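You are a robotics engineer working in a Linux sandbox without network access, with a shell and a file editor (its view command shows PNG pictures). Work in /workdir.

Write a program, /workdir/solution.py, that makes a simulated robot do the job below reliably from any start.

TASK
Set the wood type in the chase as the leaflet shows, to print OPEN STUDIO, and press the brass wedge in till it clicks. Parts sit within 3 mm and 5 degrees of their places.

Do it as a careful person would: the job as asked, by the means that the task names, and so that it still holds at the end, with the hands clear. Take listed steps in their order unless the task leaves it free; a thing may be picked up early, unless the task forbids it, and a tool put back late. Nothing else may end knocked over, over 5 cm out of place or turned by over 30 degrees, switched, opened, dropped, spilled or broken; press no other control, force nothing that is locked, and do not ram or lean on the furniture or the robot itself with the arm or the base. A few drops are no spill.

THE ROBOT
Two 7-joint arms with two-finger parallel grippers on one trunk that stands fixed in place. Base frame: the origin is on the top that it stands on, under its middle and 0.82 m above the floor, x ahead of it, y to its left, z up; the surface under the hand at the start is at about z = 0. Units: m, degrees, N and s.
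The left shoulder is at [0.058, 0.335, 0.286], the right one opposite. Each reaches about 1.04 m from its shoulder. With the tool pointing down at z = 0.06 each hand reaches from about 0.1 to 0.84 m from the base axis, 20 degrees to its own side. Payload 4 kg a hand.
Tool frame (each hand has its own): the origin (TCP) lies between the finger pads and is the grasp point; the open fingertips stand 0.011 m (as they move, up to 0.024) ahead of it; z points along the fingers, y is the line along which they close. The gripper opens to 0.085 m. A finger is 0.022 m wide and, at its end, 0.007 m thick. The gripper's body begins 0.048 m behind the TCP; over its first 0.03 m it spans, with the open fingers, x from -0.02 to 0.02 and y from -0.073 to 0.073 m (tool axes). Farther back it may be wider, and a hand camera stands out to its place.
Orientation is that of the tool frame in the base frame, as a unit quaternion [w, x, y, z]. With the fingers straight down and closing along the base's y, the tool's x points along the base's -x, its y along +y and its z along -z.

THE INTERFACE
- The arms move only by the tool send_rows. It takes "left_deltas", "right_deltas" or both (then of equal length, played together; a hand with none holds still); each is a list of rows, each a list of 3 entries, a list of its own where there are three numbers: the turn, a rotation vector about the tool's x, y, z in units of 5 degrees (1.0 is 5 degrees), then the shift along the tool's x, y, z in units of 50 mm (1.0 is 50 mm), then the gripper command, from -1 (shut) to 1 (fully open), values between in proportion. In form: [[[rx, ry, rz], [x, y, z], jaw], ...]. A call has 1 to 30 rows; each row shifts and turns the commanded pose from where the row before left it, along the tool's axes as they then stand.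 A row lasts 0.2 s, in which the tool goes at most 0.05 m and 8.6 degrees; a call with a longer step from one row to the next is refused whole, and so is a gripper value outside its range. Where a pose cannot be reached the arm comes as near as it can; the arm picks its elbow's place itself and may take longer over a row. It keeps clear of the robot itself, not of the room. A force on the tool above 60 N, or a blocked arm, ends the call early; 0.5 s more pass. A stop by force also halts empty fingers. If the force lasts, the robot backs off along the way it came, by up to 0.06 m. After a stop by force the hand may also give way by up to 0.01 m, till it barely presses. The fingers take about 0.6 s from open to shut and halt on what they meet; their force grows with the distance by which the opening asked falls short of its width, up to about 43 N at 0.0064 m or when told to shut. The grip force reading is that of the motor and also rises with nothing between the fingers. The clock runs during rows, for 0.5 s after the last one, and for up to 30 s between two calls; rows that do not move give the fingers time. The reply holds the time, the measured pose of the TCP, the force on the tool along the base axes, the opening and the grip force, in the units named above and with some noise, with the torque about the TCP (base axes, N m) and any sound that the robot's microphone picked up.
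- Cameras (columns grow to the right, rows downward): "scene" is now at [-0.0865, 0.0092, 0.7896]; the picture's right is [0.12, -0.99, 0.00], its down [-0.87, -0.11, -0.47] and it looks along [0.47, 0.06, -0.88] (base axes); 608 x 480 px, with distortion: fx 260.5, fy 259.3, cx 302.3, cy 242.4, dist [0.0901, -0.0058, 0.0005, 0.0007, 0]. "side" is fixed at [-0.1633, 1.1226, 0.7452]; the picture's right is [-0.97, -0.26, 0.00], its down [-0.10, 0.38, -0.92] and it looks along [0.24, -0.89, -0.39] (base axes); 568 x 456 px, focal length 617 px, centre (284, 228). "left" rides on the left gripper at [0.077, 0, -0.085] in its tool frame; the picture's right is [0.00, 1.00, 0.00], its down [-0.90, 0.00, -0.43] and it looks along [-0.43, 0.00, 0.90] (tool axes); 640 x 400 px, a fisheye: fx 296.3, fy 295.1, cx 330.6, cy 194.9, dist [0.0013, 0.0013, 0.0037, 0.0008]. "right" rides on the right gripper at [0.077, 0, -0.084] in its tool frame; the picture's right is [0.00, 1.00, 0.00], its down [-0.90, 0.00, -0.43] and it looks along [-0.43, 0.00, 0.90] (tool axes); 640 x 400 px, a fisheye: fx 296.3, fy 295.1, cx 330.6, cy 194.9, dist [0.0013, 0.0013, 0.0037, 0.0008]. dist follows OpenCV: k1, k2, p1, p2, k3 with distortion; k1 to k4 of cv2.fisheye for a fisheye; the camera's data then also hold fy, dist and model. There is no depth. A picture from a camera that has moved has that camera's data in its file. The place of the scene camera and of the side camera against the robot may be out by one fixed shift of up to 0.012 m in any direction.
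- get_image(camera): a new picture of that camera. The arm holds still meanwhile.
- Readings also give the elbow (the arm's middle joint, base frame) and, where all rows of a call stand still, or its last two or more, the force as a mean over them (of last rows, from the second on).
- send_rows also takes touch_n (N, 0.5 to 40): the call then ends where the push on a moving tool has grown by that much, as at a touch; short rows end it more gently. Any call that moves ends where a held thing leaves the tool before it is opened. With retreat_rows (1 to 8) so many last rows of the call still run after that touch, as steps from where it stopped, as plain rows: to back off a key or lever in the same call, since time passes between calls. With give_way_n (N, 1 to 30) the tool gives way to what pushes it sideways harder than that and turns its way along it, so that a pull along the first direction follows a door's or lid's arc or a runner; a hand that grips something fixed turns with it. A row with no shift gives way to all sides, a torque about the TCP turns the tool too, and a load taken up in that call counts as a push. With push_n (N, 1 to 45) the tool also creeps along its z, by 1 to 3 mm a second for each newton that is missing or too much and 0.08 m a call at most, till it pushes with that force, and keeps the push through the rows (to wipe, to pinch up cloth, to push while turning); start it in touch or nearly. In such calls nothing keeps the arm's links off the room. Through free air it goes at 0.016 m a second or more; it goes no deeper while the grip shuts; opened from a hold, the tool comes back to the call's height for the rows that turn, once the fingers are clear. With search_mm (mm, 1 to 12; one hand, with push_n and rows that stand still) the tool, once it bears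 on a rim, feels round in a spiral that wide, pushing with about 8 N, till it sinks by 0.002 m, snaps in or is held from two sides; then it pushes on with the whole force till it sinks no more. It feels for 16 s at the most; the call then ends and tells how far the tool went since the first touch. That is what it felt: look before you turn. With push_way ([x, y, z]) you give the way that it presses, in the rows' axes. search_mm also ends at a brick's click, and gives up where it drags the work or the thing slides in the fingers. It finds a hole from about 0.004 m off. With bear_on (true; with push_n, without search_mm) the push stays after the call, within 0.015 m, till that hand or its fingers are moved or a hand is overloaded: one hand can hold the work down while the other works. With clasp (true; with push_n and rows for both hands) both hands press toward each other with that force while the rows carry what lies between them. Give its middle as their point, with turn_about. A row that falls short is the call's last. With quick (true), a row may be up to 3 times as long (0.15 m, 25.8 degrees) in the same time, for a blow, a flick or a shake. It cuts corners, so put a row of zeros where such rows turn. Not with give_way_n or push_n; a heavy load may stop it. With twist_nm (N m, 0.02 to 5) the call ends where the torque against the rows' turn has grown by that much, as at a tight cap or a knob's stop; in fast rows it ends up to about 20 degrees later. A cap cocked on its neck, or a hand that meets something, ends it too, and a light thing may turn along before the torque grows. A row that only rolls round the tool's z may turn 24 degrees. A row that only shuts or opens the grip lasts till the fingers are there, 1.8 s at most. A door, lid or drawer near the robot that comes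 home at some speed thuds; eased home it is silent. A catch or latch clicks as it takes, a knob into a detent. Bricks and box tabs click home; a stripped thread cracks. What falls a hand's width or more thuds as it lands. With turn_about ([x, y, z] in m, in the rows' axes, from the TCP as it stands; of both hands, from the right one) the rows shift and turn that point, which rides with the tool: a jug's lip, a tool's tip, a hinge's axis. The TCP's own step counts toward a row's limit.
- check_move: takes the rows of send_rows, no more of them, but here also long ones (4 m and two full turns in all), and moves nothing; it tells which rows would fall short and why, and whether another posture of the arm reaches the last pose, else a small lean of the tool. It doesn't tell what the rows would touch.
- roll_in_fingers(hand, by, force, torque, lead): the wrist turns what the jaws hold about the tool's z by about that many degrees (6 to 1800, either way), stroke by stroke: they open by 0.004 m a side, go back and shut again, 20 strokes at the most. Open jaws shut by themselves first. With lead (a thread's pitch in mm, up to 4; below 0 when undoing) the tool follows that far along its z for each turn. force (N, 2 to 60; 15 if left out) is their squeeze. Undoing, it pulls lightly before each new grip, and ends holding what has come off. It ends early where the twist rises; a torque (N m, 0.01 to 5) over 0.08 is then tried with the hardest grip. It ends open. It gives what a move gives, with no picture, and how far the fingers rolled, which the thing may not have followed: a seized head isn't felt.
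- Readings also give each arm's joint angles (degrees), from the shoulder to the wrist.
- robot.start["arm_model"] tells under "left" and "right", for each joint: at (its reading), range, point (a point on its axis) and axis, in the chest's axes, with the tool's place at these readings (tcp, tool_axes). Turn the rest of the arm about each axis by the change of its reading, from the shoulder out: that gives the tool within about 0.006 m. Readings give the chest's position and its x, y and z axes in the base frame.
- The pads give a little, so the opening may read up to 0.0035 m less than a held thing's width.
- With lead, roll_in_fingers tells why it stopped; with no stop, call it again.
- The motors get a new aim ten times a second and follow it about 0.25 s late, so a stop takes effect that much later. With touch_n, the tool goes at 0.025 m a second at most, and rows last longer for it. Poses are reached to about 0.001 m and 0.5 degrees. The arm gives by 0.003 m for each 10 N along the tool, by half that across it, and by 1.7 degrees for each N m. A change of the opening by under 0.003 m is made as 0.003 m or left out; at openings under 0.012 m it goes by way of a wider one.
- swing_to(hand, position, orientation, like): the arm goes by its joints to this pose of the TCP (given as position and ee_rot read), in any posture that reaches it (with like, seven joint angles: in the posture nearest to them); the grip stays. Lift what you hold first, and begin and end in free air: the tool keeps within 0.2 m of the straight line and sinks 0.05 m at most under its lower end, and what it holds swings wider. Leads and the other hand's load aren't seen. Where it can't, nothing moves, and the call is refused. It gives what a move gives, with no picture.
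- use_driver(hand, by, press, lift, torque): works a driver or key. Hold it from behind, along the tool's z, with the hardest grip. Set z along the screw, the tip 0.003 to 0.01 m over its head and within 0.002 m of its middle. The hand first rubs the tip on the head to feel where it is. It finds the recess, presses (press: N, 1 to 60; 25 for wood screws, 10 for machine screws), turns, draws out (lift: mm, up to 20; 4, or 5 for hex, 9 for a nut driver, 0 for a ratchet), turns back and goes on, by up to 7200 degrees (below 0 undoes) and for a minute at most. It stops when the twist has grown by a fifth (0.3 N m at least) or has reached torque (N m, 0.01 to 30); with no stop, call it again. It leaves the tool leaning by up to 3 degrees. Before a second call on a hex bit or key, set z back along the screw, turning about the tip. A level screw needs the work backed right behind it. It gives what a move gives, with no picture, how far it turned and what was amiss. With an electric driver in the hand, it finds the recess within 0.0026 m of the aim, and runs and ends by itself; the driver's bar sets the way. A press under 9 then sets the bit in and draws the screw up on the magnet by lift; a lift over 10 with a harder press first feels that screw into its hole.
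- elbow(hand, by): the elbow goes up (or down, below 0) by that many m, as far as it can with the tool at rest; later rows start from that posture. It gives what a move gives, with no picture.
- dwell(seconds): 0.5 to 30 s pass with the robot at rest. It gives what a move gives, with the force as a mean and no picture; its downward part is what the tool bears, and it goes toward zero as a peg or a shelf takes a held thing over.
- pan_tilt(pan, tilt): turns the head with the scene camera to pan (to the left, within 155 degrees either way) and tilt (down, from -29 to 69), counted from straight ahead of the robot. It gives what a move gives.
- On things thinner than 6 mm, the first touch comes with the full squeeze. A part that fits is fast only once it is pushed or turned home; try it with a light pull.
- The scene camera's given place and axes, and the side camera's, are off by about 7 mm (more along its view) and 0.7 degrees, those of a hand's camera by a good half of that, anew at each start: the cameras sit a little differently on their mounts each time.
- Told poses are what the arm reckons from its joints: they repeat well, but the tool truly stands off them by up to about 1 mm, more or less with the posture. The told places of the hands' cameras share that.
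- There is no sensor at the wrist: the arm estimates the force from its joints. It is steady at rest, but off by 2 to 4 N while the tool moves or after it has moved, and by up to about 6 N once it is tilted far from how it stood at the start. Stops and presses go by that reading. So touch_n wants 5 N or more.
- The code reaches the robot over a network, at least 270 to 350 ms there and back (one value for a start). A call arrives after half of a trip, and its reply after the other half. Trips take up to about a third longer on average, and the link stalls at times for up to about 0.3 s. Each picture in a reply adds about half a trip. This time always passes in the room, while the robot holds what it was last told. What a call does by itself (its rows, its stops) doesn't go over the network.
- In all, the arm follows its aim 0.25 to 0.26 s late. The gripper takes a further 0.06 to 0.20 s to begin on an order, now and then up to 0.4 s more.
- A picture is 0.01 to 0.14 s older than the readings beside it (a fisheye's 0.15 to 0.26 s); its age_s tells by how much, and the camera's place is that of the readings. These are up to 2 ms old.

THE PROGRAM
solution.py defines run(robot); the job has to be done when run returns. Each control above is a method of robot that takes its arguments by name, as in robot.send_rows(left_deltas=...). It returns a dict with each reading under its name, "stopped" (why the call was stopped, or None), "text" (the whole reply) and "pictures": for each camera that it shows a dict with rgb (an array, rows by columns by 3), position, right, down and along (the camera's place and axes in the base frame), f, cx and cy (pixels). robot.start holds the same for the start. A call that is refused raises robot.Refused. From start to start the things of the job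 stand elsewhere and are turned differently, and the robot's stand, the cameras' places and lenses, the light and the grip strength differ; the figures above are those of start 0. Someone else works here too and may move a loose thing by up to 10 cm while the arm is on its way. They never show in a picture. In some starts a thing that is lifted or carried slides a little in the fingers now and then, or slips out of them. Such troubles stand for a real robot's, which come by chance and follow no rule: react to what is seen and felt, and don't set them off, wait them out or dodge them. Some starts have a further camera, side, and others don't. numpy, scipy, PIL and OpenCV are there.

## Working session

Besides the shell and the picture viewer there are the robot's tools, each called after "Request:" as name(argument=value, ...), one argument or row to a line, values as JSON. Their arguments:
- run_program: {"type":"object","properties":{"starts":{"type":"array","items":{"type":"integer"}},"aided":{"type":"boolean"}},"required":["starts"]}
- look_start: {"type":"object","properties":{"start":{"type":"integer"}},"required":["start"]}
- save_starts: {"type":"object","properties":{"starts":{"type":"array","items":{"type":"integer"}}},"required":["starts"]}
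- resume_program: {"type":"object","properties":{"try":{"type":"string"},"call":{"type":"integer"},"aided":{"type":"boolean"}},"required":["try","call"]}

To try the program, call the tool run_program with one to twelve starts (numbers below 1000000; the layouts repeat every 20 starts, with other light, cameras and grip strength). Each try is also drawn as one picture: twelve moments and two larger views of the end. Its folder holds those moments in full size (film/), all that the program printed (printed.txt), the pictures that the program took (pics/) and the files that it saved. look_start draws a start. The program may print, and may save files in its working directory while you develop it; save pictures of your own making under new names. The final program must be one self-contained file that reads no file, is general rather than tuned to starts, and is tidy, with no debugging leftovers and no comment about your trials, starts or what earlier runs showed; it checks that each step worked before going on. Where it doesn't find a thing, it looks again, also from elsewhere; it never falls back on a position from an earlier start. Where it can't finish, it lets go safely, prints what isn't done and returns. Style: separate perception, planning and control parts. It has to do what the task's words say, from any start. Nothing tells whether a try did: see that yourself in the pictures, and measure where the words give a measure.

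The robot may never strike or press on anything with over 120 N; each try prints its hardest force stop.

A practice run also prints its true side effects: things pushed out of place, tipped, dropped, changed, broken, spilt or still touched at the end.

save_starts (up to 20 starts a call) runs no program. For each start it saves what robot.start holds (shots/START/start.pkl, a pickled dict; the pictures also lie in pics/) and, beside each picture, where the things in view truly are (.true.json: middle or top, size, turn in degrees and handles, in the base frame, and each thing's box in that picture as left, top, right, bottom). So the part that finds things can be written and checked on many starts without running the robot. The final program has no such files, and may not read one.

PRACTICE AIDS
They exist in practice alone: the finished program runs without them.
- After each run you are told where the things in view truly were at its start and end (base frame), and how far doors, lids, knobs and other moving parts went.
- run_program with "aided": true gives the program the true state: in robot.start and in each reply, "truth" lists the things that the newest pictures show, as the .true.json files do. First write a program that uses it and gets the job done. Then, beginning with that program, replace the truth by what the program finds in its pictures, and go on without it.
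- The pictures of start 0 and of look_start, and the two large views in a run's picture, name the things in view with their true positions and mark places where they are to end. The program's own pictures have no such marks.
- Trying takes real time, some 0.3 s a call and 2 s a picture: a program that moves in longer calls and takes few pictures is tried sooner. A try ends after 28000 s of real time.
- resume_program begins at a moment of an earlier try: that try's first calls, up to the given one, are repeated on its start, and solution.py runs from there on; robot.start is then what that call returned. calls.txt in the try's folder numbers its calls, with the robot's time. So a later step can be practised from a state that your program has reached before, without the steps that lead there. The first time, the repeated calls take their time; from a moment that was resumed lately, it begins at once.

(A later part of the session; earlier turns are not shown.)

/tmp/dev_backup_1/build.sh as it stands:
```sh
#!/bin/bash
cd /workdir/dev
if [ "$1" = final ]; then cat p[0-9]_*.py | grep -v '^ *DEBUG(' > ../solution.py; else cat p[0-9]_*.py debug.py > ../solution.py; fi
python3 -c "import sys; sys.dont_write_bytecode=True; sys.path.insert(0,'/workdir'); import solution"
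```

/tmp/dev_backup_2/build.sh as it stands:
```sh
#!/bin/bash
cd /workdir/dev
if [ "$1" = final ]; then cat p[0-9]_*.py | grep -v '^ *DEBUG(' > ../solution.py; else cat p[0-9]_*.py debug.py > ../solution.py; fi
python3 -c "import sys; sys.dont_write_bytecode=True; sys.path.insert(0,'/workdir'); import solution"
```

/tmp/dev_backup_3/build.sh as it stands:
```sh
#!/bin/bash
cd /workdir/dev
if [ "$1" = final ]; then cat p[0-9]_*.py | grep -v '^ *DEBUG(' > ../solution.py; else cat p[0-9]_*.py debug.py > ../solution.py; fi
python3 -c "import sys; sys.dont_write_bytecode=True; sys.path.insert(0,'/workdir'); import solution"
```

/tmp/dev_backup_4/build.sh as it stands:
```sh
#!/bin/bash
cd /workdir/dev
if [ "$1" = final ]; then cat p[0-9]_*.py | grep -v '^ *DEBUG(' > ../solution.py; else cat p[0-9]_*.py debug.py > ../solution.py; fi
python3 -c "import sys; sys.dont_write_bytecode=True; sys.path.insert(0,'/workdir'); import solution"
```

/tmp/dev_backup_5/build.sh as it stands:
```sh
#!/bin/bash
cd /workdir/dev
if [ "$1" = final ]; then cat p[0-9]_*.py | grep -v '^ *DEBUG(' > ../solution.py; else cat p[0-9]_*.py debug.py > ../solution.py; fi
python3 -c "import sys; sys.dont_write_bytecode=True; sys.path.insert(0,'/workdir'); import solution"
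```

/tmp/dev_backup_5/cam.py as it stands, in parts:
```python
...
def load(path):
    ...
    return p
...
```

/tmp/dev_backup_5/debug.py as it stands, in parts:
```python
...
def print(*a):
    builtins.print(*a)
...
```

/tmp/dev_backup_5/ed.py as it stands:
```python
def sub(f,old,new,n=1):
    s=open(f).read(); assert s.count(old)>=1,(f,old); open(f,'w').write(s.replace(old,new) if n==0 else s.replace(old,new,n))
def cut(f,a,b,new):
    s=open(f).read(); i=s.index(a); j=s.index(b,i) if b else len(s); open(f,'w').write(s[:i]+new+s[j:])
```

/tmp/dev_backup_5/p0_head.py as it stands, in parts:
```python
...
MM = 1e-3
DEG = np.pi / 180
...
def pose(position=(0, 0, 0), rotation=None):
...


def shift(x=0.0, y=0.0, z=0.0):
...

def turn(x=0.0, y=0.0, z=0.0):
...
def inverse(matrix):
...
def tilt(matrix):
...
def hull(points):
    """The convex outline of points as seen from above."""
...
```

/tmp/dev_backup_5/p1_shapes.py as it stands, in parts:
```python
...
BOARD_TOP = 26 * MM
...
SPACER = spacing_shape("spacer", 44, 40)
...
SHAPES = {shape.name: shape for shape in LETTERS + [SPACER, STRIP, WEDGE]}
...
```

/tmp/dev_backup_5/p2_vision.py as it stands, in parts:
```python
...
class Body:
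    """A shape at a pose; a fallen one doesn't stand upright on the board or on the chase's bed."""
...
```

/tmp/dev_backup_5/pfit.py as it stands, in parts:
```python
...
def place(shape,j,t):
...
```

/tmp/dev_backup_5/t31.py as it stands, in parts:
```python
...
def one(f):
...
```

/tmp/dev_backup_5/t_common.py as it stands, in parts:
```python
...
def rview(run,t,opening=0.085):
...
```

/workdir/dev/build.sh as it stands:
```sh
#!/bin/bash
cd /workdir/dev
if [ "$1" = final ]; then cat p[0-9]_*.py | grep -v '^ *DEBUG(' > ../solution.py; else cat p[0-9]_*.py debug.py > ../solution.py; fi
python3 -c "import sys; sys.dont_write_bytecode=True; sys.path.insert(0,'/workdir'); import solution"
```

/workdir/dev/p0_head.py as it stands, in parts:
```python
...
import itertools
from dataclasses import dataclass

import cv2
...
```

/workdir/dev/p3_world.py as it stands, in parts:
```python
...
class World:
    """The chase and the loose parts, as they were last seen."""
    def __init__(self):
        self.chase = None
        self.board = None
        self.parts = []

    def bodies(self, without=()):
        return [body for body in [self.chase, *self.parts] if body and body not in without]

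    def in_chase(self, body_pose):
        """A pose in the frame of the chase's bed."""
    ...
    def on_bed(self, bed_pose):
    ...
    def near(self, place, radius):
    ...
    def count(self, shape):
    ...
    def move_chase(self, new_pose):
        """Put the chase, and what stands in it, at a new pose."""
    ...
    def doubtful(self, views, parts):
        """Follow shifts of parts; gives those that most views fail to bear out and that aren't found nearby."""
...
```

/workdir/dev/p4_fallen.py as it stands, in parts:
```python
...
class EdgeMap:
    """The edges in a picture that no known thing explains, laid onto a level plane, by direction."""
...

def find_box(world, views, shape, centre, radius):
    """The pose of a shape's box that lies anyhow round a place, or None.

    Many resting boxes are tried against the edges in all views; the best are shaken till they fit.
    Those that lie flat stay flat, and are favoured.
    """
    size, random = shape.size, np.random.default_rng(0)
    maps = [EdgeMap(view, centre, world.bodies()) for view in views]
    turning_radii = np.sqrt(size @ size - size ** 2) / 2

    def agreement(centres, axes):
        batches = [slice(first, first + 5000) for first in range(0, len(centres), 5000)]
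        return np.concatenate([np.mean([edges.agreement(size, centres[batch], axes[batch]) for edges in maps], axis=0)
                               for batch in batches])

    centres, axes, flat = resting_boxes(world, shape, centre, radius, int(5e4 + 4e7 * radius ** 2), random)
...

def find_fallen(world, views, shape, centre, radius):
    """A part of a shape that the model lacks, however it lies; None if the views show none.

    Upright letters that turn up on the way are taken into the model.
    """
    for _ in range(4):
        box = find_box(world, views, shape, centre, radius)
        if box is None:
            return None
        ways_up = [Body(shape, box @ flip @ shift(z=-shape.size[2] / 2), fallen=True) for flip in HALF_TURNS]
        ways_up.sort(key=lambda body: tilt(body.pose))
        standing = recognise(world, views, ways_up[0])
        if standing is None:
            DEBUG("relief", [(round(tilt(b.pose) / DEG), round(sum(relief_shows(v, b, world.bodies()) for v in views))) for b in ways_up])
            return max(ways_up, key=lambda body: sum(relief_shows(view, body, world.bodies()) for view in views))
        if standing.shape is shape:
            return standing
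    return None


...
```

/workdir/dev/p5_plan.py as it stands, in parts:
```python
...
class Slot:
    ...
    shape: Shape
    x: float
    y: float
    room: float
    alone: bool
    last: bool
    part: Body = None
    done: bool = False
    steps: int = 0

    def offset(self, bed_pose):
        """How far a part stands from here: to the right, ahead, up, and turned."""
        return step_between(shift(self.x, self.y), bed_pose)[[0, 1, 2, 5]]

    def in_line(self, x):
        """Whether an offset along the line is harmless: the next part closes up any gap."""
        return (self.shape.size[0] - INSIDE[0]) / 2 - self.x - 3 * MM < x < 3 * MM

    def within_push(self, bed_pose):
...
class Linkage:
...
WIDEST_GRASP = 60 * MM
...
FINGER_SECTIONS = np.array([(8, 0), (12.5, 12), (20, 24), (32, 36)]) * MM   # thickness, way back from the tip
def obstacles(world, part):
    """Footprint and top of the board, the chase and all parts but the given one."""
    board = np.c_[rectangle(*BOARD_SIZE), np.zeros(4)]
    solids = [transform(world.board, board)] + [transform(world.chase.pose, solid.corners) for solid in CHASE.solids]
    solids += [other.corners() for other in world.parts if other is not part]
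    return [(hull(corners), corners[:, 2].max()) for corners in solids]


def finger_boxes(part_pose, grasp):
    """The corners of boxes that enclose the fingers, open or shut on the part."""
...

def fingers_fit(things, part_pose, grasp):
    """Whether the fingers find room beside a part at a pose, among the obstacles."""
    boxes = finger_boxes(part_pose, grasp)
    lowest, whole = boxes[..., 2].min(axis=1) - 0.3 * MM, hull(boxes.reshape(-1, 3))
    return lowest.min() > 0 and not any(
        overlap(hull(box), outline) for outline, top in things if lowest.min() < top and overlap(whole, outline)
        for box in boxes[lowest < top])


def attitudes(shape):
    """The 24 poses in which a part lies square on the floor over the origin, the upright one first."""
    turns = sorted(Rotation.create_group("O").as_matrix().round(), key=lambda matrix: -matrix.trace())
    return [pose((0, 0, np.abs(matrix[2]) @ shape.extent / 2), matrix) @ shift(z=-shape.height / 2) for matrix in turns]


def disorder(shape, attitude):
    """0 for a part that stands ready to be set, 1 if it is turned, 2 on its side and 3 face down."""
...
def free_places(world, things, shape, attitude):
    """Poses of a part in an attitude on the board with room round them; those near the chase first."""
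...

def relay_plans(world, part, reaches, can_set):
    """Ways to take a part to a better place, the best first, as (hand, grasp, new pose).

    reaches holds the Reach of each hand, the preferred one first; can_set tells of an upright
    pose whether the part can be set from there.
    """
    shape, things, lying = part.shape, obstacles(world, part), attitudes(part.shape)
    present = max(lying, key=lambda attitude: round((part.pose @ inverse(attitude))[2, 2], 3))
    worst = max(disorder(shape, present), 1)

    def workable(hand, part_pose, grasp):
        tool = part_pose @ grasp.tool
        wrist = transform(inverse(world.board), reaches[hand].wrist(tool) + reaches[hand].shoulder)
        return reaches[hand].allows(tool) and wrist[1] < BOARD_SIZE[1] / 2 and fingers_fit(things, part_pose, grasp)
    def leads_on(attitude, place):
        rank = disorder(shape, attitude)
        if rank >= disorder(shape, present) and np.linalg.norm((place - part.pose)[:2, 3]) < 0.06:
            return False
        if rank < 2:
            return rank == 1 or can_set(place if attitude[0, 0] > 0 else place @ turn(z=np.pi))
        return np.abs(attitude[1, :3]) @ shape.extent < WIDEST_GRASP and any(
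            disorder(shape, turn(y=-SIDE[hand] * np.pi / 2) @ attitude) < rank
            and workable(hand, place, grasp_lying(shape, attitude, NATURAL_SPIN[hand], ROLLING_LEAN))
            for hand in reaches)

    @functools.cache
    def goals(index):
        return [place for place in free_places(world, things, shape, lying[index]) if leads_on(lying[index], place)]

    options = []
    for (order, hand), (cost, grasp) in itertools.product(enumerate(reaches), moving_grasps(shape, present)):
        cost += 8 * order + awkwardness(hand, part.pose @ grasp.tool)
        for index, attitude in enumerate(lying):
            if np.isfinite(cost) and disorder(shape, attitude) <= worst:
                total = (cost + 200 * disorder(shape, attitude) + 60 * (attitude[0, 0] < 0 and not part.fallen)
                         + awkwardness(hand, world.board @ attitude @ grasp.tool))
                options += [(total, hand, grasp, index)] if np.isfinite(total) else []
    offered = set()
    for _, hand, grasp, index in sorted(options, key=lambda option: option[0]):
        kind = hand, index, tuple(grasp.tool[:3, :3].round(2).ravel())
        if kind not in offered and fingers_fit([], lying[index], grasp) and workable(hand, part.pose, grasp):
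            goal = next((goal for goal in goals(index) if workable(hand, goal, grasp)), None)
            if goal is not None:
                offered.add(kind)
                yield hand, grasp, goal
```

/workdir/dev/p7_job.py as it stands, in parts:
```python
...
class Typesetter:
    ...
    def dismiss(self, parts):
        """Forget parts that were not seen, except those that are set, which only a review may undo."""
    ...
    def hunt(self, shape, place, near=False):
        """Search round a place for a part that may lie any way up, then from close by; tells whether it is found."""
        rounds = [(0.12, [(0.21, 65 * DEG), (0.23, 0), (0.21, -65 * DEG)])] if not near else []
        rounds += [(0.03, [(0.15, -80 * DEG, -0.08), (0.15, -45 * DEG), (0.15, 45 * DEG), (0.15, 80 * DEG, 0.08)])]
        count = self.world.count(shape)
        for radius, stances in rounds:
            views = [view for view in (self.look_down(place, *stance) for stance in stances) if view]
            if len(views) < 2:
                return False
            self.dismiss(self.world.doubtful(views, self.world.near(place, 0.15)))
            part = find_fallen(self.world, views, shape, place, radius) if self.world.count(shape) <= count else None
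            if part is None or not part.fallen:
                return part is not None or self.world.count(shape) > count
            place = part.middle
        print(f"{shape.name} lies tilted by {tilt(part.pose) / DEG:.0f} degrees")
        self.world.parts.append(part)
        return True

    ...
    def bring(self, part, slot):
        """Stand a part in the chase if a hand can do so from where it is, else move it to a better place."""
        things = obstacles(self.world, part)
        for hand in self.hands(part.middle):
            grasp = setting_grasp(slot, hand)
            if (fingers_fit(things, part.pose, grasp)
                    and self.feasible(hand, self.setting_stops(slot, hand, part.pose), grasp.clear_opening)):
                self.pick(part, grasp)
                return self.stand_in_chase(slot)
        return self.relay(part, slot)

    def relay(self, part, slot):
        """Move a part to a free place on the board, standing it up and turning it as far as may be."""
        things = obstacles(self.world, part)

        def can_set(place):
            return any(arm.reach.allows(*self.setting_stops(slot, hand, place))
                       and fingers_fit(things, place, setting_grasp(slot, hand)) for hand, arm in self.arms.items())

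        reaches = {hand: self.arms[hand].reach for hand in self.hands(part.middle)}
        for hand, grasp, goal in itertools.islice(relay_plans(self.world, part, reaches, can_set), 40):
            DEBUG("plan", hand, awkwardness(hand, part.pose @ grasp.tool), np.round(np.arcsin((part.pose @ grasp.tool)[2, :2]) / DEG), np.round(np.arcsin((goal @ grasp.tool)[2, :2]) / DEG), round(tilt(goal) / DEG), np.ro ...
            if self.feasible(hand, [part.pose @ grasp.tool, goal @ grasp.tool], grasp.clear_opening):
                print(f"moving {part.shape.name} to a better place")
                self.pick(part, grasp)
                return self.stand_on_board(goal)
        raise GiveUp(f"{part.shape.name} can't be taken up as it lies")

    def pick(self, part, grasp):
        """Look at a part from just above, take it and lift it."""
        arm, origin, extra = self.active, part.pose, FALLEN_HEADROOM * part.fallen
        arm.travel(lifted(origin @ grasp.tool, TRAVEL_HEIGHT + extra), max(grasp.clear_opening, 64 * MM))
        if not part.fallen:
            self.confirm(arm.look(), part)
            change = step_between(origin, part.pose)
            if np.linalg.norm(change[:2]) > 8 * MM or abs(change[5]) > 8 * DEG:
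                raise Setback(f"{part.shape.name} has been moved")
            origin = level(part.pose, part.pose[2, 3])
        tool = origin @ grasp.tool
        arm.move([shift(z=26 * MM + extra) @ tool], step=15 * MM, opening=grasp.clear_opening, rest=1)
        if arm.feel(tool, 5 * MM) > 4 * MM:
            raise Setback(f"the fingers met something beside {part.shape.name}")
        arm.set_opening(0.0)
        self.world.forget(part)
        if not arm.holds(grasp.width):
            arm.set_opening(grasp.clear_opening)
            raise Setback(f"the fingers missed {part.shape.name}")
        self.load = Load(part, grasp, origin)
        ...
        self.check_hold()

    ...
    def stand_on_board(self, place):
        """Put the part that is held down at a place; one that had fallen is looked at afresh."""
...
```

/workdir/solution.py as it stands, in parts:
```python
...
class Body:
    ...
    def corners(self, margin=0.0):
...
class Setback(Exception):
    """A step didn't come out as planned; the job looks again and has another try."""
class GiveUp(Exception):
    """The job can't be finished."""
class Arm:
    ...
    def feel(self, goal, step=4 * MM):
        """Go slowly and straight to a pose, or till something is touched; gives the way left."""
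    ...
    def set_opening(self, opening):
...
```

```bash
cd /workdir/dev; python3 - <<'E'
from ed import *
sub('p0_head.py','from dataclasses import dataclass\n','from dataclasses import dataclass, field\n')
sub('p3_world.py','''        self.parts = []

    def bodies''','''        self.parts = []
        self.felt = []      # footprint and top of whatever stopped the fingers beside the part to be taken

    def bodies''')
sub('p5_plan.py','''    steps: int = 0
''','''    steps: int = 0
    toppled: list = field(default_factory=list)     # the poses in which its part has lain on its side or face
''')
sub('p5_plan.py','''    """Footprint and top of the board, the chase and all parts but the given one."""''','''    """Footprint and top of the board, the chase, all parts but the given one, and what was felt."""''')
sub('p5_plan.py','''    return [(hull(corners), corners[:, 2].max()) for corners in solids]
''','''    return [(hull(corners), corners[:, 2].max()) for corners in solids] + world.felt
''')
sub('p5_plan.py','''def fingers_fit(things''','''def under_fingertips(tool, grasp):
    """Obstacles that would stop the open fingers just where they are."""
    tips = finger_boxes(tool @ inverse(grasp.tool), grasp)[::len(FINGER_SECTIONS)]
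    return [(hull(box), box[:, 2].min()) for box in tips]


def fingers_fit(things''')
sub('p5_plan.py','''    """The 24 poses in which a part lies square on the floor over the origin, the upright one first."""
    turns = sorted(Rotation.create_group("O").as_matrix().round(), key=lambda matrix: -matrix.trace())
    return [pose((0, 0, np.abs(matrix[2]) @ shape.extent / 2), matrix) @ shift(z=-shape.height / 2) for matrix in turns]
''','''    """The poses in which a part lies square on the floor over the origin, the upright one first.

    A long part is never stood on its end.
    """
    turns = sorted(Rotation.create_group("O").as_matrix().round(), key=lambda matrix: -matrix.trace())
    heights = [np.abs(matrix[2]) @ shape.extent for matrix in turns]
    return [pose((0, 0, height / 2), matrix) @ shift(z=-shape.height / 2)
            for matrix, height in zip(turns, heights) if height < WIDEST_GRASP]
''')
sub('p5_plan.py','def relay_plans(world, part, reaches, can_set):','def relay_plans(world, part, reaches, can_set, toppled):')
sub('p5_plan.py','''    pose whether the part can be set from there.
''','''    pose whether the part can be set from there; toppled lists poses that it is not to come back to.
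''')
sub('p5_plan.py','''        if rank >= disorder(shape, present) and np.linalg.norm((place - part.pose)[:2, 3]) < 0.06:
            return False
''','''        stale = [(part.pose, 0.06)] + [(old, 0.15) for old in toppled if old[:3, 2] @ place[:3, 2] > 0.8]
        if rank >= disorder(shape, present) and any(np.linalg.norm((place - old)[:2, 3]) < gap for old, gap in stale):
            return False
''')
sub('p5_plan.py','''    def goals(index):
        return [place for place in free_places(world, things, shape, lying[index]) if leads_on(lying[index], place)]
''','''    def goals(index):
        return [place for place in free_places(world, things, shape, lying[index]) if leads_on(lying[index], place)]

    def side(place):
        return world.in_chase(place)[0, 3] > 0
''')
sub('p5_plan.py','''            goal = next((goal for goal in goals(index) if workable(hand, goal, grasp)), None)
            if goal is not None:
                offered.add(kind)
                yield hand, grasp, goal
''','''            sides = set()       # one goal is offered on each side of the chase
            for goal in goals(index):
                if side(goal) not in sides and workable(hand, goal, grasp):
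                    sides.add(side(goal))
                    offered.add(kind)
                    yield hand, grasp, goal
''')
sub('p7_job.py','relay_plans(self.world, part, reaches, can_set), 40)','relay_plans(self.world, part, reaches, can_set, slot.toppled), 60)')
sub('p7_job.py','''                self.pick(part, grasp)
                return self.stand_on_board(goal)
        raise GiveUp(f"{part.shape.name} can't be taken up as it lies")
''','''                self.pick(part, grasp)
                slot.toppled += [self.load.origin] if tilt(self.load.origin) > 60 * DEG else []
                return self.stand_on_board(goal)
        felt, self.world.felt = self.world.felt, []
        raise (Setback if felt else GiveUp)(f"{part.shape.name} can't be taken up as it lies")
''')
sub('p7_job.py','''        if arm.feel(tool, 5 * MM) > 4 * MM:
            raise Setback(f"the fingers met something beside {part.shape.name}")
        arm.set_opening(0.0)
''','''        if arm.feel(tool, 5 * MM) > 4 * MM:
            self.world.felt += under_fingertips(arm.tool, grasp)
            raise Setback(f"the fingers met something beside {part.shape.name}")
        self.world.felt = []
        arm.set_opening(0.0)
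''')
E
./build.sh; awk 'length>120 && !/DEBUG\(/ {print FILENAME": "FNR": "length}' p[0-9]_*.py; cat p[0-9]_*.py debug.py e8.py > ../solution.py; sed -n '/^def relay_plans/,$p' p5_plan.py
```

```text
def relay_plans(world, part, reaches, can_set, toppled):
    """Ways to take a part to a better place, the best first, as (hand, grasp, new pose).

    reaches holds the Reach of each hand, the preferred one first; can_set tells of an upright
    pose whether the part can be set from there; toppled lists poses that it is not to come back to.
    """
    shape, things, lying = part.shape, obstacles(world, part), attitudes(part.shape)
    present = max(lying, key=lambda attitude: round((part.pose @ inverse(attitude))[2, 2], 3))
    worst = max(disorder(shape, present), 1)

    def workable(hand, part_pose, grasp):
        tool = part_pose @ grasp.tool
        wrist = transform(inverse(world.board), reaches[hand].wrist(tool) + reaches[hand].shoulder)
        return reaches[hand].allows(tool) and wrist[1] < BOARD_SIZE[1] / 2 and fingers_fit(things, part_pose, grasp)

    def leads_on(attitude, place):
        rank = disorder(shape, attitude)
        stale = [(part.pose, 0.06)] + [(old, 0.15) for old in toppled if old[:3, 2] @ place[:3, 2] > 0.8]
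        if rank >= disorder(shape, present) and any(np.linalg.norm((place - old)[:2, 3]) < gap for old, gap in stale):
            return False
        if rank < 2:
            return rank == 1 or can_set(place if attitude[0, 0] > 0 else place @ turn(z=np.pi))
        return np.abs(attitude[1, :3]) @ shape.extent < WIDEST_GRASP and any(
            disorder(shape, turn(y=-SIDE[hand] * np.pi / 2) @ attitude) < rank
            and workable(hand, place, grasp_lying(shape, attitude, NATURAL_SPIN[hand], ROLLING_LEAN))
            for hand in reaches)

    @functools.cache
    def goals(index):
        return [place for place in free_places(world, things, shape, lying[index]) if leads_on(lying[index], place)]

    def side(place):
        return world.in_chase(place)[0, 3] > 0

    options = []
    for (order, hand), (cost, grasp) in itertools.product(enumerate(reaches), moving_grasps(shape, present)):
        cost += 8 * order + awkwardness(hand, part.pose @ grasp.tool)
        for index, attitude in enumerate(lying):
            if np.isfinite(cost) and disorder(shape, attitude) <= worst:
                total = (cost + 200 * disorder(shape, attitude) + 60 * (attitude[0, 0] < 0 and not part.fallen)
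                         + awkwardness(hand, world.board @ attitude @ grasp.tool))
                options += [(total, hand, grasp, index)] if np.isfinite(total) else []
    offered = set()
    for _, hand, grasp, index in sorted(options, key=lambda option: option[0]):
        kind = hand, index, tuple(grasp.tool[:3, :3].round(2).ravel())
        if kind not in offered and fingers_fit([], lying[index], grasp) and workable(hand, part.pose, grasp):
            sides = set()       # one goal is offered on each side of the chase
            for goal in goals(index):
                if side(goal) not in sides and workable(hand, goal, grasp):
                    sides.add(side(goal))
                    offered.add(kind)
                    yield hand, grasp, goal
```

Request:
run_program(
  starts=[42,48,41,44],
  aided=true,
)

```text
start 42: the program ran to its end; ended at 1408 s after 756 calls; force stops 0; side effects: none; picture: runs/031_start42/film.png
truly, at the start (base frame, m): type chase middle [0.281, 0.081, 0.034], turned -88.0 degrees; letter o block middle [0.273, 0.301, 0.038], turned -88.0 degrees; letter p block middle [0.34, 0.434, 0.038], turned -88.0 degrees; letter e block middle [0.204, 0.234, 0.038], turned -88.0 degrees; letter n block middle [0.271, 0.366, 0.038], turned -88.0 degrees; letter s block middle [0.197, 0.428, 0.038], turned -88.0 degrees; letter t block middle [0.348, 0.239, 0.038], turned -88.0 degrees; letter u block middle [0.343, 0.369, 0.038], turned -88.0 degrees; letter d block middle [0.199, 0.363, 0.038], turned -88.0 degrees; letter i block middle [0.276, 0.236, 0.038], turned -88.0 degrees; letter o block middle [0.201, 0.298, 0.038], turned -88.0 degrees; end spacer middle [0.358, -0.091, 0.036], turned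 -88.0 degrees; spacing strip middle [0.286, -0.179, 0.036], turned -88.0 degrees; locking wedge middle [0.221, -0.181, 0.037], turned -88.0 degrees; filbert brush middle [0.648, 0.353, 0.144], turned 126.0 degrees; medium bottle pump middle [0.66, 0.485, 0.163], slid to -0.0 (shut 0.0, open 0.014)
truly, at the end (base frame, m): type chase middle [0.282, 0.081, 0.034], turned -88.0 degrees; letter o block middle [0.323, 0.015, 0.042], turned -88.0 degrees; letter p block middle [0.322, 0.045, 0.042], turned -88.0 degrees; letter e block middle [0.321, 0.075, 0.042], turned -88.0 degrees; letter n block middle [0.32, 0.105, 0.042], turned -88.0 degrees; letter s block middle [0.267, 0.013, 0.042], turned -88.0 degrees; letter t block middle [0.266, 0.043, 0.042], turned -88.0 degrees; letter u block middle [0.265, 0.072, 0.042], turned -88.0 degrees; letter d block middle [0.264, 0.102, 0.042], turned -88.0 degrees; letter i block middle [0.263, 0.125, 0.042], turned -88.0 degrees; letter o block middle [0.262, 0.147, 0.042], turned 92.0 degrees; end spacer middle [0.318, 0.142, 0.04], turned -88.0 degrees; spacing strip middle [0.293, 0.081, 0.04], turned -88.0 degrees; locking wedge middle [0.233, 0.079, 0.042], turned -88.0 degrees; paint tube middle [0.238, 0.592, 0.011], turned 91.0 degrees; tube cap middle [0.238, 0.521, 0.021], turned 91.0 degrees
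truly, parts that move: medium bottle pump slides from 0 (shut) to 14 (open) mm: -0 at the start, -0 to -0 on the way, -0 at the end
another try: injected drop
O has slipped out of the fingers
O is set
P is set
E is set
moving N to a better place
N is set
spacer is set
another try: injected drop
strip has slipped out of the fingers
strip lies tilted by 5 degrees
moving strip to a better place
another try: injected drop
strip has slipped out of the fingers
strip is set
moving S to a better place
another try: injected drop
S has slipped out of the fingers
S lies tilted by 50 degrees
moving S to a better place
S is set
T is set
U is set
moving D to a better place
D is set
I is set
another try: injected drop
O has slipped out of the fingers
O lies tilted by 90 degrees
moving O to a better place
O lies tilted by 90 degrees
moving O to a better place
O is set
OPEN STUDIO is set and the wedge has clicked home

start 48: the program ran to its end; ended at 1390 s after 758 calls; force stops 0; side effects: none; picture: runs/031_start48/film.png
truly, at the start (base frame, m): type chase middle [0.255, 0.131, 0.034], turned -92.0 degrees; letter o block middle [0.264, 0.351, 0.038], turned -92.0 degrees; letter p block middle [0.34, 0.478, 0.038], turned -92.0 degrees; letter e block middle [0.189, 0.289, 0.038], turned -92.0 degrees; letter n block middle [0.266, 0.416, 0.038], turned -92.0 degrees; letter s block middle [0.197, 0.484, 0.038], turned -92.0 degrees; letter t block middle [0.333, 0.283, 0.038], turned -92.0 degrees; letter u block middle [0.338, 0.413, 0.038], turned -92.0 degrees; letter d block middle [0.194, 0.419, 0.038], turned -92.0 degrees; letter i block middle [0.261, 0.286, 0.038], turned -92.0 degrees; letter o block middle [0.192, 0.354, 0.038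], turned -92.0 degrees; end spacer middle [0.319, -0.046, 0.036], turned -92.0 degrees; spacing strip middle [0.24, -0.128, 0.036], turned -92.0 degrees; locking wedge middle [0.176, -0.126, 0.037], turned -92.0 degrees; medium bottle pump middle [0.61, 0.535, 0.163], slid to -0.0 (shut 0.0, open 0.014); type setting leaflet middle [0.488, 0.039, 0.143], turned -94.0 degrees
truly, at the end (base frame, m): type chase middle [0.255, 0.131, 0.034], turned -92.0 degrees; letter o block middle [0.292, 0.062, 0.042], turned 88.0 degrees; letter p block middle [0.293, 0.092, 0.042], turned -92.0 degrees; letter e block middle [0.294, 0.122, 0.042], turned -92.0 degrees; letter n block middle [0.295, 0.152, 0.042], turned -92.0 degrees; letter s block middle [0.236, 0.064, 0.042], turned -92.0 degrees; letter t block middle [0.237, 0.094, 0.042], turned -92.0 degrees; letter u block middle [0.238, 0.124, 0.042], turned -92.0 degrees; letter d block middle [0.239, 0.154, 0.042], turned -92.0 degrees; letter i block middle [0.24, 0.176, 0.042], turned -92.0 degrees; letter o block middle [0.24, 0.198, 0.042], turned -92.0 degrees; end spacer middle [0.297, 0.189, 0.04], turned -92.0 degrees; spacing strip middle [0.266, 0.13, 0.04], turned -92.0 degrees; locking wedge middle [0.207, 0.133, 0.042], turned -92.0 degrees; tube cap middle [0.188, 0.571, 0.021], turned 91.0 degrees; tube cap middle [0.236, 0.571, 0.021], turned 91.0 degrees
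truly, parts that move: medium bottle pump slides from 0 (shut) to 14 (open) mm: -0 at the start, -0 to -0 on the way, -0 at the end; hair dryer power switch turns from 0 (shut) to 50 (open) degrees: -0 at the start, -0 to -0 on the way, -0 at the end
moving O to a better place
another try: injected drop
O has slipped out of the fingers
O lies tilted by 90 degrees
moving O to a better place
O is set
another try: injected drop
P has slipped out of the fingers
P is set
E is set
moving N to a better place
another try: injected drop
N has slipped out of the fingers
N lies tilted by 32 degrees
moving N to a better place
N is set
spacer is set
strip is set
moving S to a better place
S is set
another try: injected drop
T has slipped out of the fingers
T lies tilted by 15 degrees
moving T to a better place
T is set
U is set
moving D to a better place
another try: injected drop
D has slipped out of the fingers
D is set
I is set
O is set
OPEN STUDIO is set and the wedge has clicked home

start 41: the program ran to its end; ended at 1689 s after 880 calls; force stops 0; side effects: none; picture: runs/031_start41/film.png
truly, at the start (base frame, m): type chase middle [0.292, 0.147, 0.034], turned -89.0 degrees; letter o block middle [0.288, 0.367, 0.038], turned -89.0 degrees; letter p block middle [0.358, 0.498, 0.038], turned -89.0 degrees; letter e block middle [0.217, 0.301, 0.038], turned -89.0 degrees; letter n block middle [0.287, 0.432, 0.038], turned -89.0 degrees; letter s block middle [0.214, 0.496, 0.038], turned -89.0 degrees; letter t block middle [0.361, 0.303, 0.038], turned -89.0 degrees; letter u block middle [0.359, 0.433, 0.038], turned -89.0 degrees; letter d block middle [0.215, 0.431, 0.038], turned -89.0 degrees; letter i block middle [0.289, 0.302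, 0.038], turned -89.0 degrees; letter o block middle [0.216, 0.366, 0.038], turned -89.0 degrees; end spacer middle [0.365, -0.027, 0.036], turned -89.0 degrees; spacing strip middle [0.291, -0.113, 0.036], turned -89.0 degrees; locking wedge middle [0.226, -0.114, 0.037], turned -89.0 degrees; medium bottle pump middle [0.66, 0.535, 0.163], slid to -0.0 (shut 0.0, open 0.014); filbert brush middle [0.648, 0.403, 0.144], turned 126.0 degrees
truly, at the end (base frame, m): type chase middle [0.292, 0.147, 0.034], turned -89.0 degrees; letter o block middle [0.331, 0.08, 0.042], turned -89.0 degrees; letter p block middle [0.331, 0.11, 0.042], turned -89.0 degrees; letter e block middle [0.327, 0.141, 0.042], turned -90.0 degrees; letter n block middle [0.33, 0.171, 0.042], turned -89.0 degrees; letter s block middle [0.214, 0.496, 0.038], turned -89.0 degrees; letter t block middle [0.361, 0.303, 0.038], turned -89.0 degrees; letter u block middle [0.359, 0.433, 0.038], turned -89.0 degrees; letter d block middle [0.215, 0.431, 0.038], turned -89.0 degrees; letter i block middle [0.289, 0.302, 0.038], turned -89.0 degrees; letter o block middle [0.216, 0.366, 0.038], turned -89.0 degrees; end spacer middle [0.332, 0.155, 0.063], turned -93.0 degrees; spacing strip middle [0.291, -0.113, 0.036], turned -89.0 degrees; locking wedge middle [0.226, -0.114, 0.037], turned -89.0 degrees; tube cap middle [0.238, 0.571, 0.021], turned 91.0 degrees; paint tube middle [0.238, 0.642, 0.011], turned 91.0 degrees
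truly, parts that move: medium bottle pump slides from 0 (shut) to 14 (open) mm: -0 at the start, -0 to -0 on the way, -0 at the end
moving O to a better place
O is set
P is set
E is set
N is set
another try: injected drop
spacer has slipped out of the fingers
E is no longer in its place
E lies tilted by 180 degrees
moving E to a better place
another try: E met something on the board
E lies tilted by 180 degrees
moving E to a better place
another try: E met something on the board
E lies tilted by 180 degrees
moving E to a better place
another try: E met something on the board
E lies tilted by 180 degrees
moving E to a better place
another try: E met something on the board
E lies tilted by 180 degrees
moving E to a better place
another try: E met something on the board
E lies tilted by 180 degrees
moving E to a better place
another try: E met something on the board
E lies tilted by 180 degrees
moving E to a better place
another try: E met something on the board
E lies tilted by 180 degrees
moving E to a better place
another try: E met something on the board
E lies tilted by 180 degrees
moving E to a better place
another try: E met something on the board
E lies tilted by 180 degrees
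moving E to a better place
another try: E met something on the board
E lies tilted by 180 degrees
moving E to a better place
another try: E met something on the board
not done, because E would not go into its place; still to be set: E, N, spacer, strip, S, T, U, D, I, O, wedge

start 44: the program ran to its end; ended at 1406 s after 777 calls; force stops 0; side effects: none; picture: runs/031_start44/film.png
truly, at the start (base frame, m): type chase middle [0.273, 0.004, 0.034], turned -89.0 degrees; letter o block middle [0.268, 0.224, 0.038], turned -89.0 degrees; letter p block middle [0.337, 0.356, 0.038], turned -89.0 degrees; letter e block middle [0.198, 0.157, 0.038], turned -89.0 degrees; letter n block middle [0.267, 0.289, 0.038], turned -89.0 degrees; letter s block middle [0.193, 0.352, 0.038], turned -89.0 degrees; letter t block middle [0.342, 0.161, 0.038], turned -89.0 degrees; letter u block middle [0.339, 0.291, 0.038], turned -89.0 degrees; letter d block middle [0.195, 0.287, 0.038], turned -89.0 degrees; letter i block middle [0.27, 0.159, 0.038], turned -89.0 degrees; letter o block middle [0.196, 0.222, 0.038], turned -89.0 degrees; end spacer middle [0.347, -0.169, 0.036], turned -89.0 degrees; spacing strip middle [0.274, -0.256, 0.036], turned -89.0 degrees; locking wedge middle [0.209, -0.257, 0.037], turned -89.0 degrees; filbert brush middle [0.648, 0.253, 0.144], turned 126.0 degrees; type setting leaflet middle [0.487, -0.111, 0.143], turned -91.0 degrees
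truly, at the end (base frame, m): type chase middle [0.273, 0.004, 0.034], turned -89.0 degrees; letter o block middle [0.314, -0.063, 0.042], turned -89.0 degrees; letter p block middle [0.313, -0.033, 0.042], turned -89.0 degrees; letter e block middle [0.312, -0.003, 0.042], turned -89.0 degrees; letter n block middle [0.312, 0.027, 0.042], turned -89.0 degrees; letter s block middle [0.258, -0.065, 0.042], turned -89.0 degrees; letter t block middle [0.257, -0.035, 0.042], turned -89.0 degrees; letter u block middle [0.256, -0.005, 0.042], turned -89.0 degrees; letter d block middle [0.255, 0.025, 0.042], turned -89.0 degrees; letter i block middle [0.255, 0.047, 0.042], turned -89.0 degrees; letter o block middle [0.255, 0.071, 0.042], turned -88.0 degrees; end spacer middle [0.311, 0.065, 0.04], turned -89.0 degrees; spacing strip middle [0.284, 0.004, 0.04], turned -89.0 degrees; locking wedge middle [0.225, 0.003, 0.042], turned -89.0 degrees; paint tube middle [0.238, 0.492, 0.011], turned 91.0 degrees; sponge middle [0.273, -0.475, 0.018]
O is set
another try: injected drop
P has slipped out of the fingers
P is set
E is set
another try: injected drop
N has slipped out of the fingers
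N lies tilted by 34 degrees
moving N to a better place
another try: N met something on the board
N lies tilted by 40 degrees
moving N to a better place
another try: injected drop
N has slipped out of the fingers
N is set
another try: injected drop
spacer has slipped out of the fingers
spacer is set
strip is set
another try: injected drop
S has slipped out of the fingers
S is set
T is set
U is set
another try: the right arm stopped on its way: stopped in row 9 (right hand): the held thing left the tool; the commanded pose is now the measured one
D has slipped out of the fingers
D is set
moving I to a better place
I is set
O is set
OPEN STUDIO is set and the wedge has clicked home
```

```bash
cd /workdir/runs; awk '/INJECT spacer/{f=1} f' 031_start41/debug.txt | grep -v "^check" | sed 's/ J\[.*//; s/ e\[[^]]*\]//; s/ F\[[^]]*\]//' | cut -c1-130 | head -64
```

```text
## INJECT spacer 20
## another try: injected drop
move 361.0 r [325.5, 152.4, 127.7] w0.0   
## spacer has slipped out of the fingers
move 364.5 r [312.5, 158.7, 210.5] w85.3   
move 368.4 r [325.5, 168.4, 230.6] w85.3   
move 372.4 r [339.1, 157.8, 210.8] w85.3   
refit O [69.2 37.6 0.0] yaw -0.50 tilt 0.0 s0.99
refit P [39.1 38.2 0.0] yaw 0.02 tilt 0.0 s0.95
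refit E [8.3 38.0 0.0] yaw 0.25 tilt 0.0 s0.17
refit N [-22.1 38.5 -0.0] yaw -0.84 tilt 0.0 s0.63
refit O [68.9 37.1 0.0] yaw -0.25 tilt 0.0 s0.85
refit P [38.7 37.6 0.0] yaw -0.44 tilt 0.0 s0.80
refit E [8.5 40.0 0.0] yaw -0.23 tilt 0.0 s0.09
refit N [-22.1 37.9 -0.0] yaw -0.44 tilt 0.1 s0.63
refit O [67.9 37.5 0.0] yaw -0.35 tilt 0.0 s0.84
refit P [37.8 38.2 0.0] yaw -0.08 tilt 0.0 s0.88
refit E [8.2 37.9 0.0] yaw 0.08 tilt 0.0 s0.21
refit N [-23.4 38.4 -0.0] yaw -0.85 tilt 0.0 s0.56
hit P [329.9 109.0 30.1] yaw -89.51 tilt 0.0 s0.95 ncc0.00 r1.48
hit N [329.4 170.1 30.1] yaw -90.42 tilt 0.0 s0.64 ncc0.00 r0.00
hit L [324.2 149.5 30.0] yaw 0.70 tilt 0.0 s0.33 ncc0.50 r0.00
box 3 [323.2 150.7  62.5] 0.49 0.5
relief [(0, 0), (0, 0), (180, 0), (180, 0)]
move 390.0 r [324.3, 231.6, 150.1] w85.3   
move 393.1 r [333.7, 161.3, 150.3] w85.3   
move 397.5 r [312.5, 161.5, 149.5] w85.3   
move 400.5 r [312.5, 161.8, 149.9] w85.3 elbow 0.047  
move 402.8 r [321.8, 232.3, 150.0] w85.3   
refit O [68.5 37.1 0.1] yaw -0.11 tilt 0.0 s0.72
refit P [38.4 37.8 0.0] yaw -0.28 tilt 0.0 s0.66
refit E [8.3 37.2 0.0] yaw 0.28 tilt 0.0 s0.16
refit N [-23.5 38.1 0.0] yaw -0.67 tilt 0.0 s0.37
refit O [68.3 37.6 0.0] yaw -0.33 tilt 0.0 s0.91
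refit P [38.2 38.2 0.0] yaw -0.22 tilt 0.0 s0.87
refit E [8.2 38.0 0.0] yaw -0.03 tilt 0.0 s0.19
refit N [-23.0 38.6 -0.0] yaw -0.77 tilt 0.0 s0.63
refit O [69.6 37.9 0.1] yaw -0.73 tilt 0.0 s0.98
refit P [39.4 38.4 0.1] yaw -0.21 tilt 0.0 s0.84
refit E [8.3 38.2 0.0] yaw 0.24 tilt 0.0 s0.17
refit N [-22.0 38.9 0.0] yaw -0.61 tilt 0.0 s0.58
refit O [69.3 37.3 -0.0] yaw -0.70 tilt 0.0 s0.87
refit P [39.2 37.9 -0.0] yaw -0.10 tilt 0.0 s0.60
refit E [8.2 38.9 0.0] yaw -0.07 tilt 0.0 s0.00
refit N [-21.9 38.4 -0.0] yaw -0.30 tilt 0.0 s0.45
hit P [329.4 109.6 30.0] yaw -89.68 tilt 0.0 s0.60 ncc0.00 r1.15
hit N [329.1 171.5 30.1] yaw -89.94 tilt 0.0 s0.38 ncc0.00 r0.00
hit L [335.3 150.2 30.1] yaw 1.05 tilt 0.0 s0.41 ncc0.53 r0.00
box 4 [323.2 151.4  62.6] 0.45 0.47
move 414.4 r [292.0, 162.7, 140.0] w85.3   
chase [290.6 147.2 26.4] yaw -89.71 tilt 0.0 s0.83
refit O [68.3 38.8 -0.1] yaw -0.54 tilt 0.0 s0.86
refit P [38.0 39.1 -0.0] yaw -0.22 tilt 0.0 s0.60
refit E [8.2 38.9 -0.0] yaw -0.07 tilt 0.0 s0.00
refit N [-23.1 39.1 -0.0] yaw -0.09 tilt 0.0 s0.60
move 417.8 r [281.5, 129.1, 170.0] w85.3   
chase [291.0 146.8 25.9] yaw -89.75 tilt 0.0 s0.94
refit E [8.2 38.9 0.0] yaw -0.07 tilt 0.0 s0.00
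move 421.8 r [297.5, 178.1, 169.5] w85.3   
move 423.8 r [297.7, 178.0, 169.7] w85.3 elbow -0.027  
move 425.2 r [300.5, 188.2, 170.2] w85.3   
chase [290.1 147.1 26.4] yaw -89.74 tilt 0.1 s0.95
refit E [8.4 38.9 0.0] yaw -0.37 tilt 0.1 s0.25
## E is no longer in its place
```

```bash
cd /workdir/dev; python3 - <<'E'
from ed import *
sub('p4_fallen.py','def find_box(world, views, shape, centre, radius):','def find_box(world, views, shape, centre, radius, doubtful):')
sub('p4_fallen.py','''    Those that lie flat stay flat, and are favoured.
''','''    Those that lie flat stay flat, and are favoured.  Doubtful parts explain no edges: they may lie under it.
''')
sub('p4_fallen.py','maps = [EdgeMap(view, centre, world.bodies()) for view in views]','maps = [EdgeMap(view, centre, world.bodies(without=doubtful)) for view in views]')
sub('p4_fallen.py','def find_fallen(world, views, shape, centre, radius):','def find_fallen(world, views, shape, centre, radius, doubtful):')
sub('p4_fallen.py','box = find_box(world, views, shape, centre, radius)','box = find_box(world, views, shape, centre, radius, doubtful)')
sub('p7_job.py','''            self.dismiss(self.world.doubtful(views, self.world.near(place, 0.15)))
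            part = find_fallen(self.world, views, shape, place, radius) if self.world.count(shape) <= count else None
            if part is None or not part.fallen:
''','''            doubtful = self.world.doubtful(views, self.world.near(place, 0.15))
            self.dismiss(doubtful)
            if self.world.count(shape) > count:
                return True
            part = find_fallen(self.world, views, shape, place, radius, doubtful)
            if part is None or not part.fallen:
''')
E
cat > t33.py <<'E'
from t_common import *
DEBUG=lambda k,*a: print(k,*a) if k in('box',) else None
w=World(); w.move_chase(shift(0.2906,0.147,BOARD_TOP)@turn(z=-89.7*DEG)); w.board=w.chase.pose
w.parts=[Body(SHAPES[n],w.on_bed(shift(x*MM,38*MM))) for n,x in zip('OPEN',(68.5,38.3,8.3,-22.5))]
for ts,r,c in (((364.5,368.4,372.4),0.12,(0.3255,0.152)),((390,393.1,397.5,402.8),0.03,(0.323,0.151))):
    V=[rview('031_start41',t) for t in ts]
    for d in ([],[w.parts[2]]):
        find_box(w,V,SPACER,np.array(c),r,d)
E
python3 t33.py
cd ../runs; for f in 03*/debug.txt 02*/debug.txt; do grep -A3 "^box" $f | awk '/^box/{if(p)print p, "none"; p=$(NF-1)" "$NF; next} /^relief|^hit/{if(p)print p, "ok"; p=""} END{if(p)print p,"none"}'; done | awk '{m=($1>$2)?$1:$2; printf "%.2f\n", m}' | sort | uniq -c | awk '{printf "%s:%s ", $2,$1}'
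```

```text
0.00:2 0.46:1 0.47:1 0.50:1 0.51:1 0.53:2 0.54:1 0.55:1 0.56:10 0.57:5 0.58:2 0.59:13 0.60:10 0.61:12 0.62:6 0.63:9 0.64:8 0.65:9 0.66:6 0.67:7 0.68:7 0.69:14 0.70:15 0.71:14 0.72:9 0.73:5 0.74:4 0.75:1 0.76:2 0.77:3 0.78:1 0.79:1 34.50:1 35.20:1 35.40:1 35.50:1 35.60:1 35.70:2 35.80:1 35.90:1 36.10:1 36.40:1 37.50:1 38.90:1 39.60:1 40.80:2 41.20:1 41.90:1 44.60:1 45.10:1 45.20:1 45.70:1 47.40:2 48.90:1 61.70:1 64.10:1 
```

```bash
cd /workdir/dev; sed -i 's/^DEBUG=lambda/import t_common; t_common.DEBUG=lambda/' t33.py; cat >> t33.py <<'E'
print('wrong shape / nothing missing')
w.parts.append(Body(SPACER,shift(0.3232,0.151,0.053)@turn(z=-90*DEG)))
for s in ('T','I'): find_box(w,V,SHAPES[s],np.array(c),0.12,[])
w.parts.pop()
find_box(w,V,SHAPES['E'],np.array(c),0.03,[w.parts[2]])
E
python3 t33.py
```

```text
box 3 [323.7 151.4  62.5] 0.5 0.53
box 3 [323.6 151.4  62.5] 0.55 0.6
box 4 [323.2 151.   62.5] 0.45 0.46
box 4 [323.3 150.9  62.5] 0.48 0.51
wrong shape / nothing missing
box 4 [442.2 184.4  13. ] 0.37 0.43
box 4 [409.5 184.7  33. ] 0.44 0.49
box 4 [323.1 158.2  63. ] 0.38 0.4
```

```bash
cd /workdir/dev; ./build.sh; awk 'length>120 && !/DEBUG\(/ {print FILENAME": "FNR": "length}' p[0-9]_*.py; rm -rf /tmp/dev_backup_6; cp -r /workdir/dev /tmp/dev_backup_6; grep -c "INJECT" ../solution.py
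```

```text
0
```

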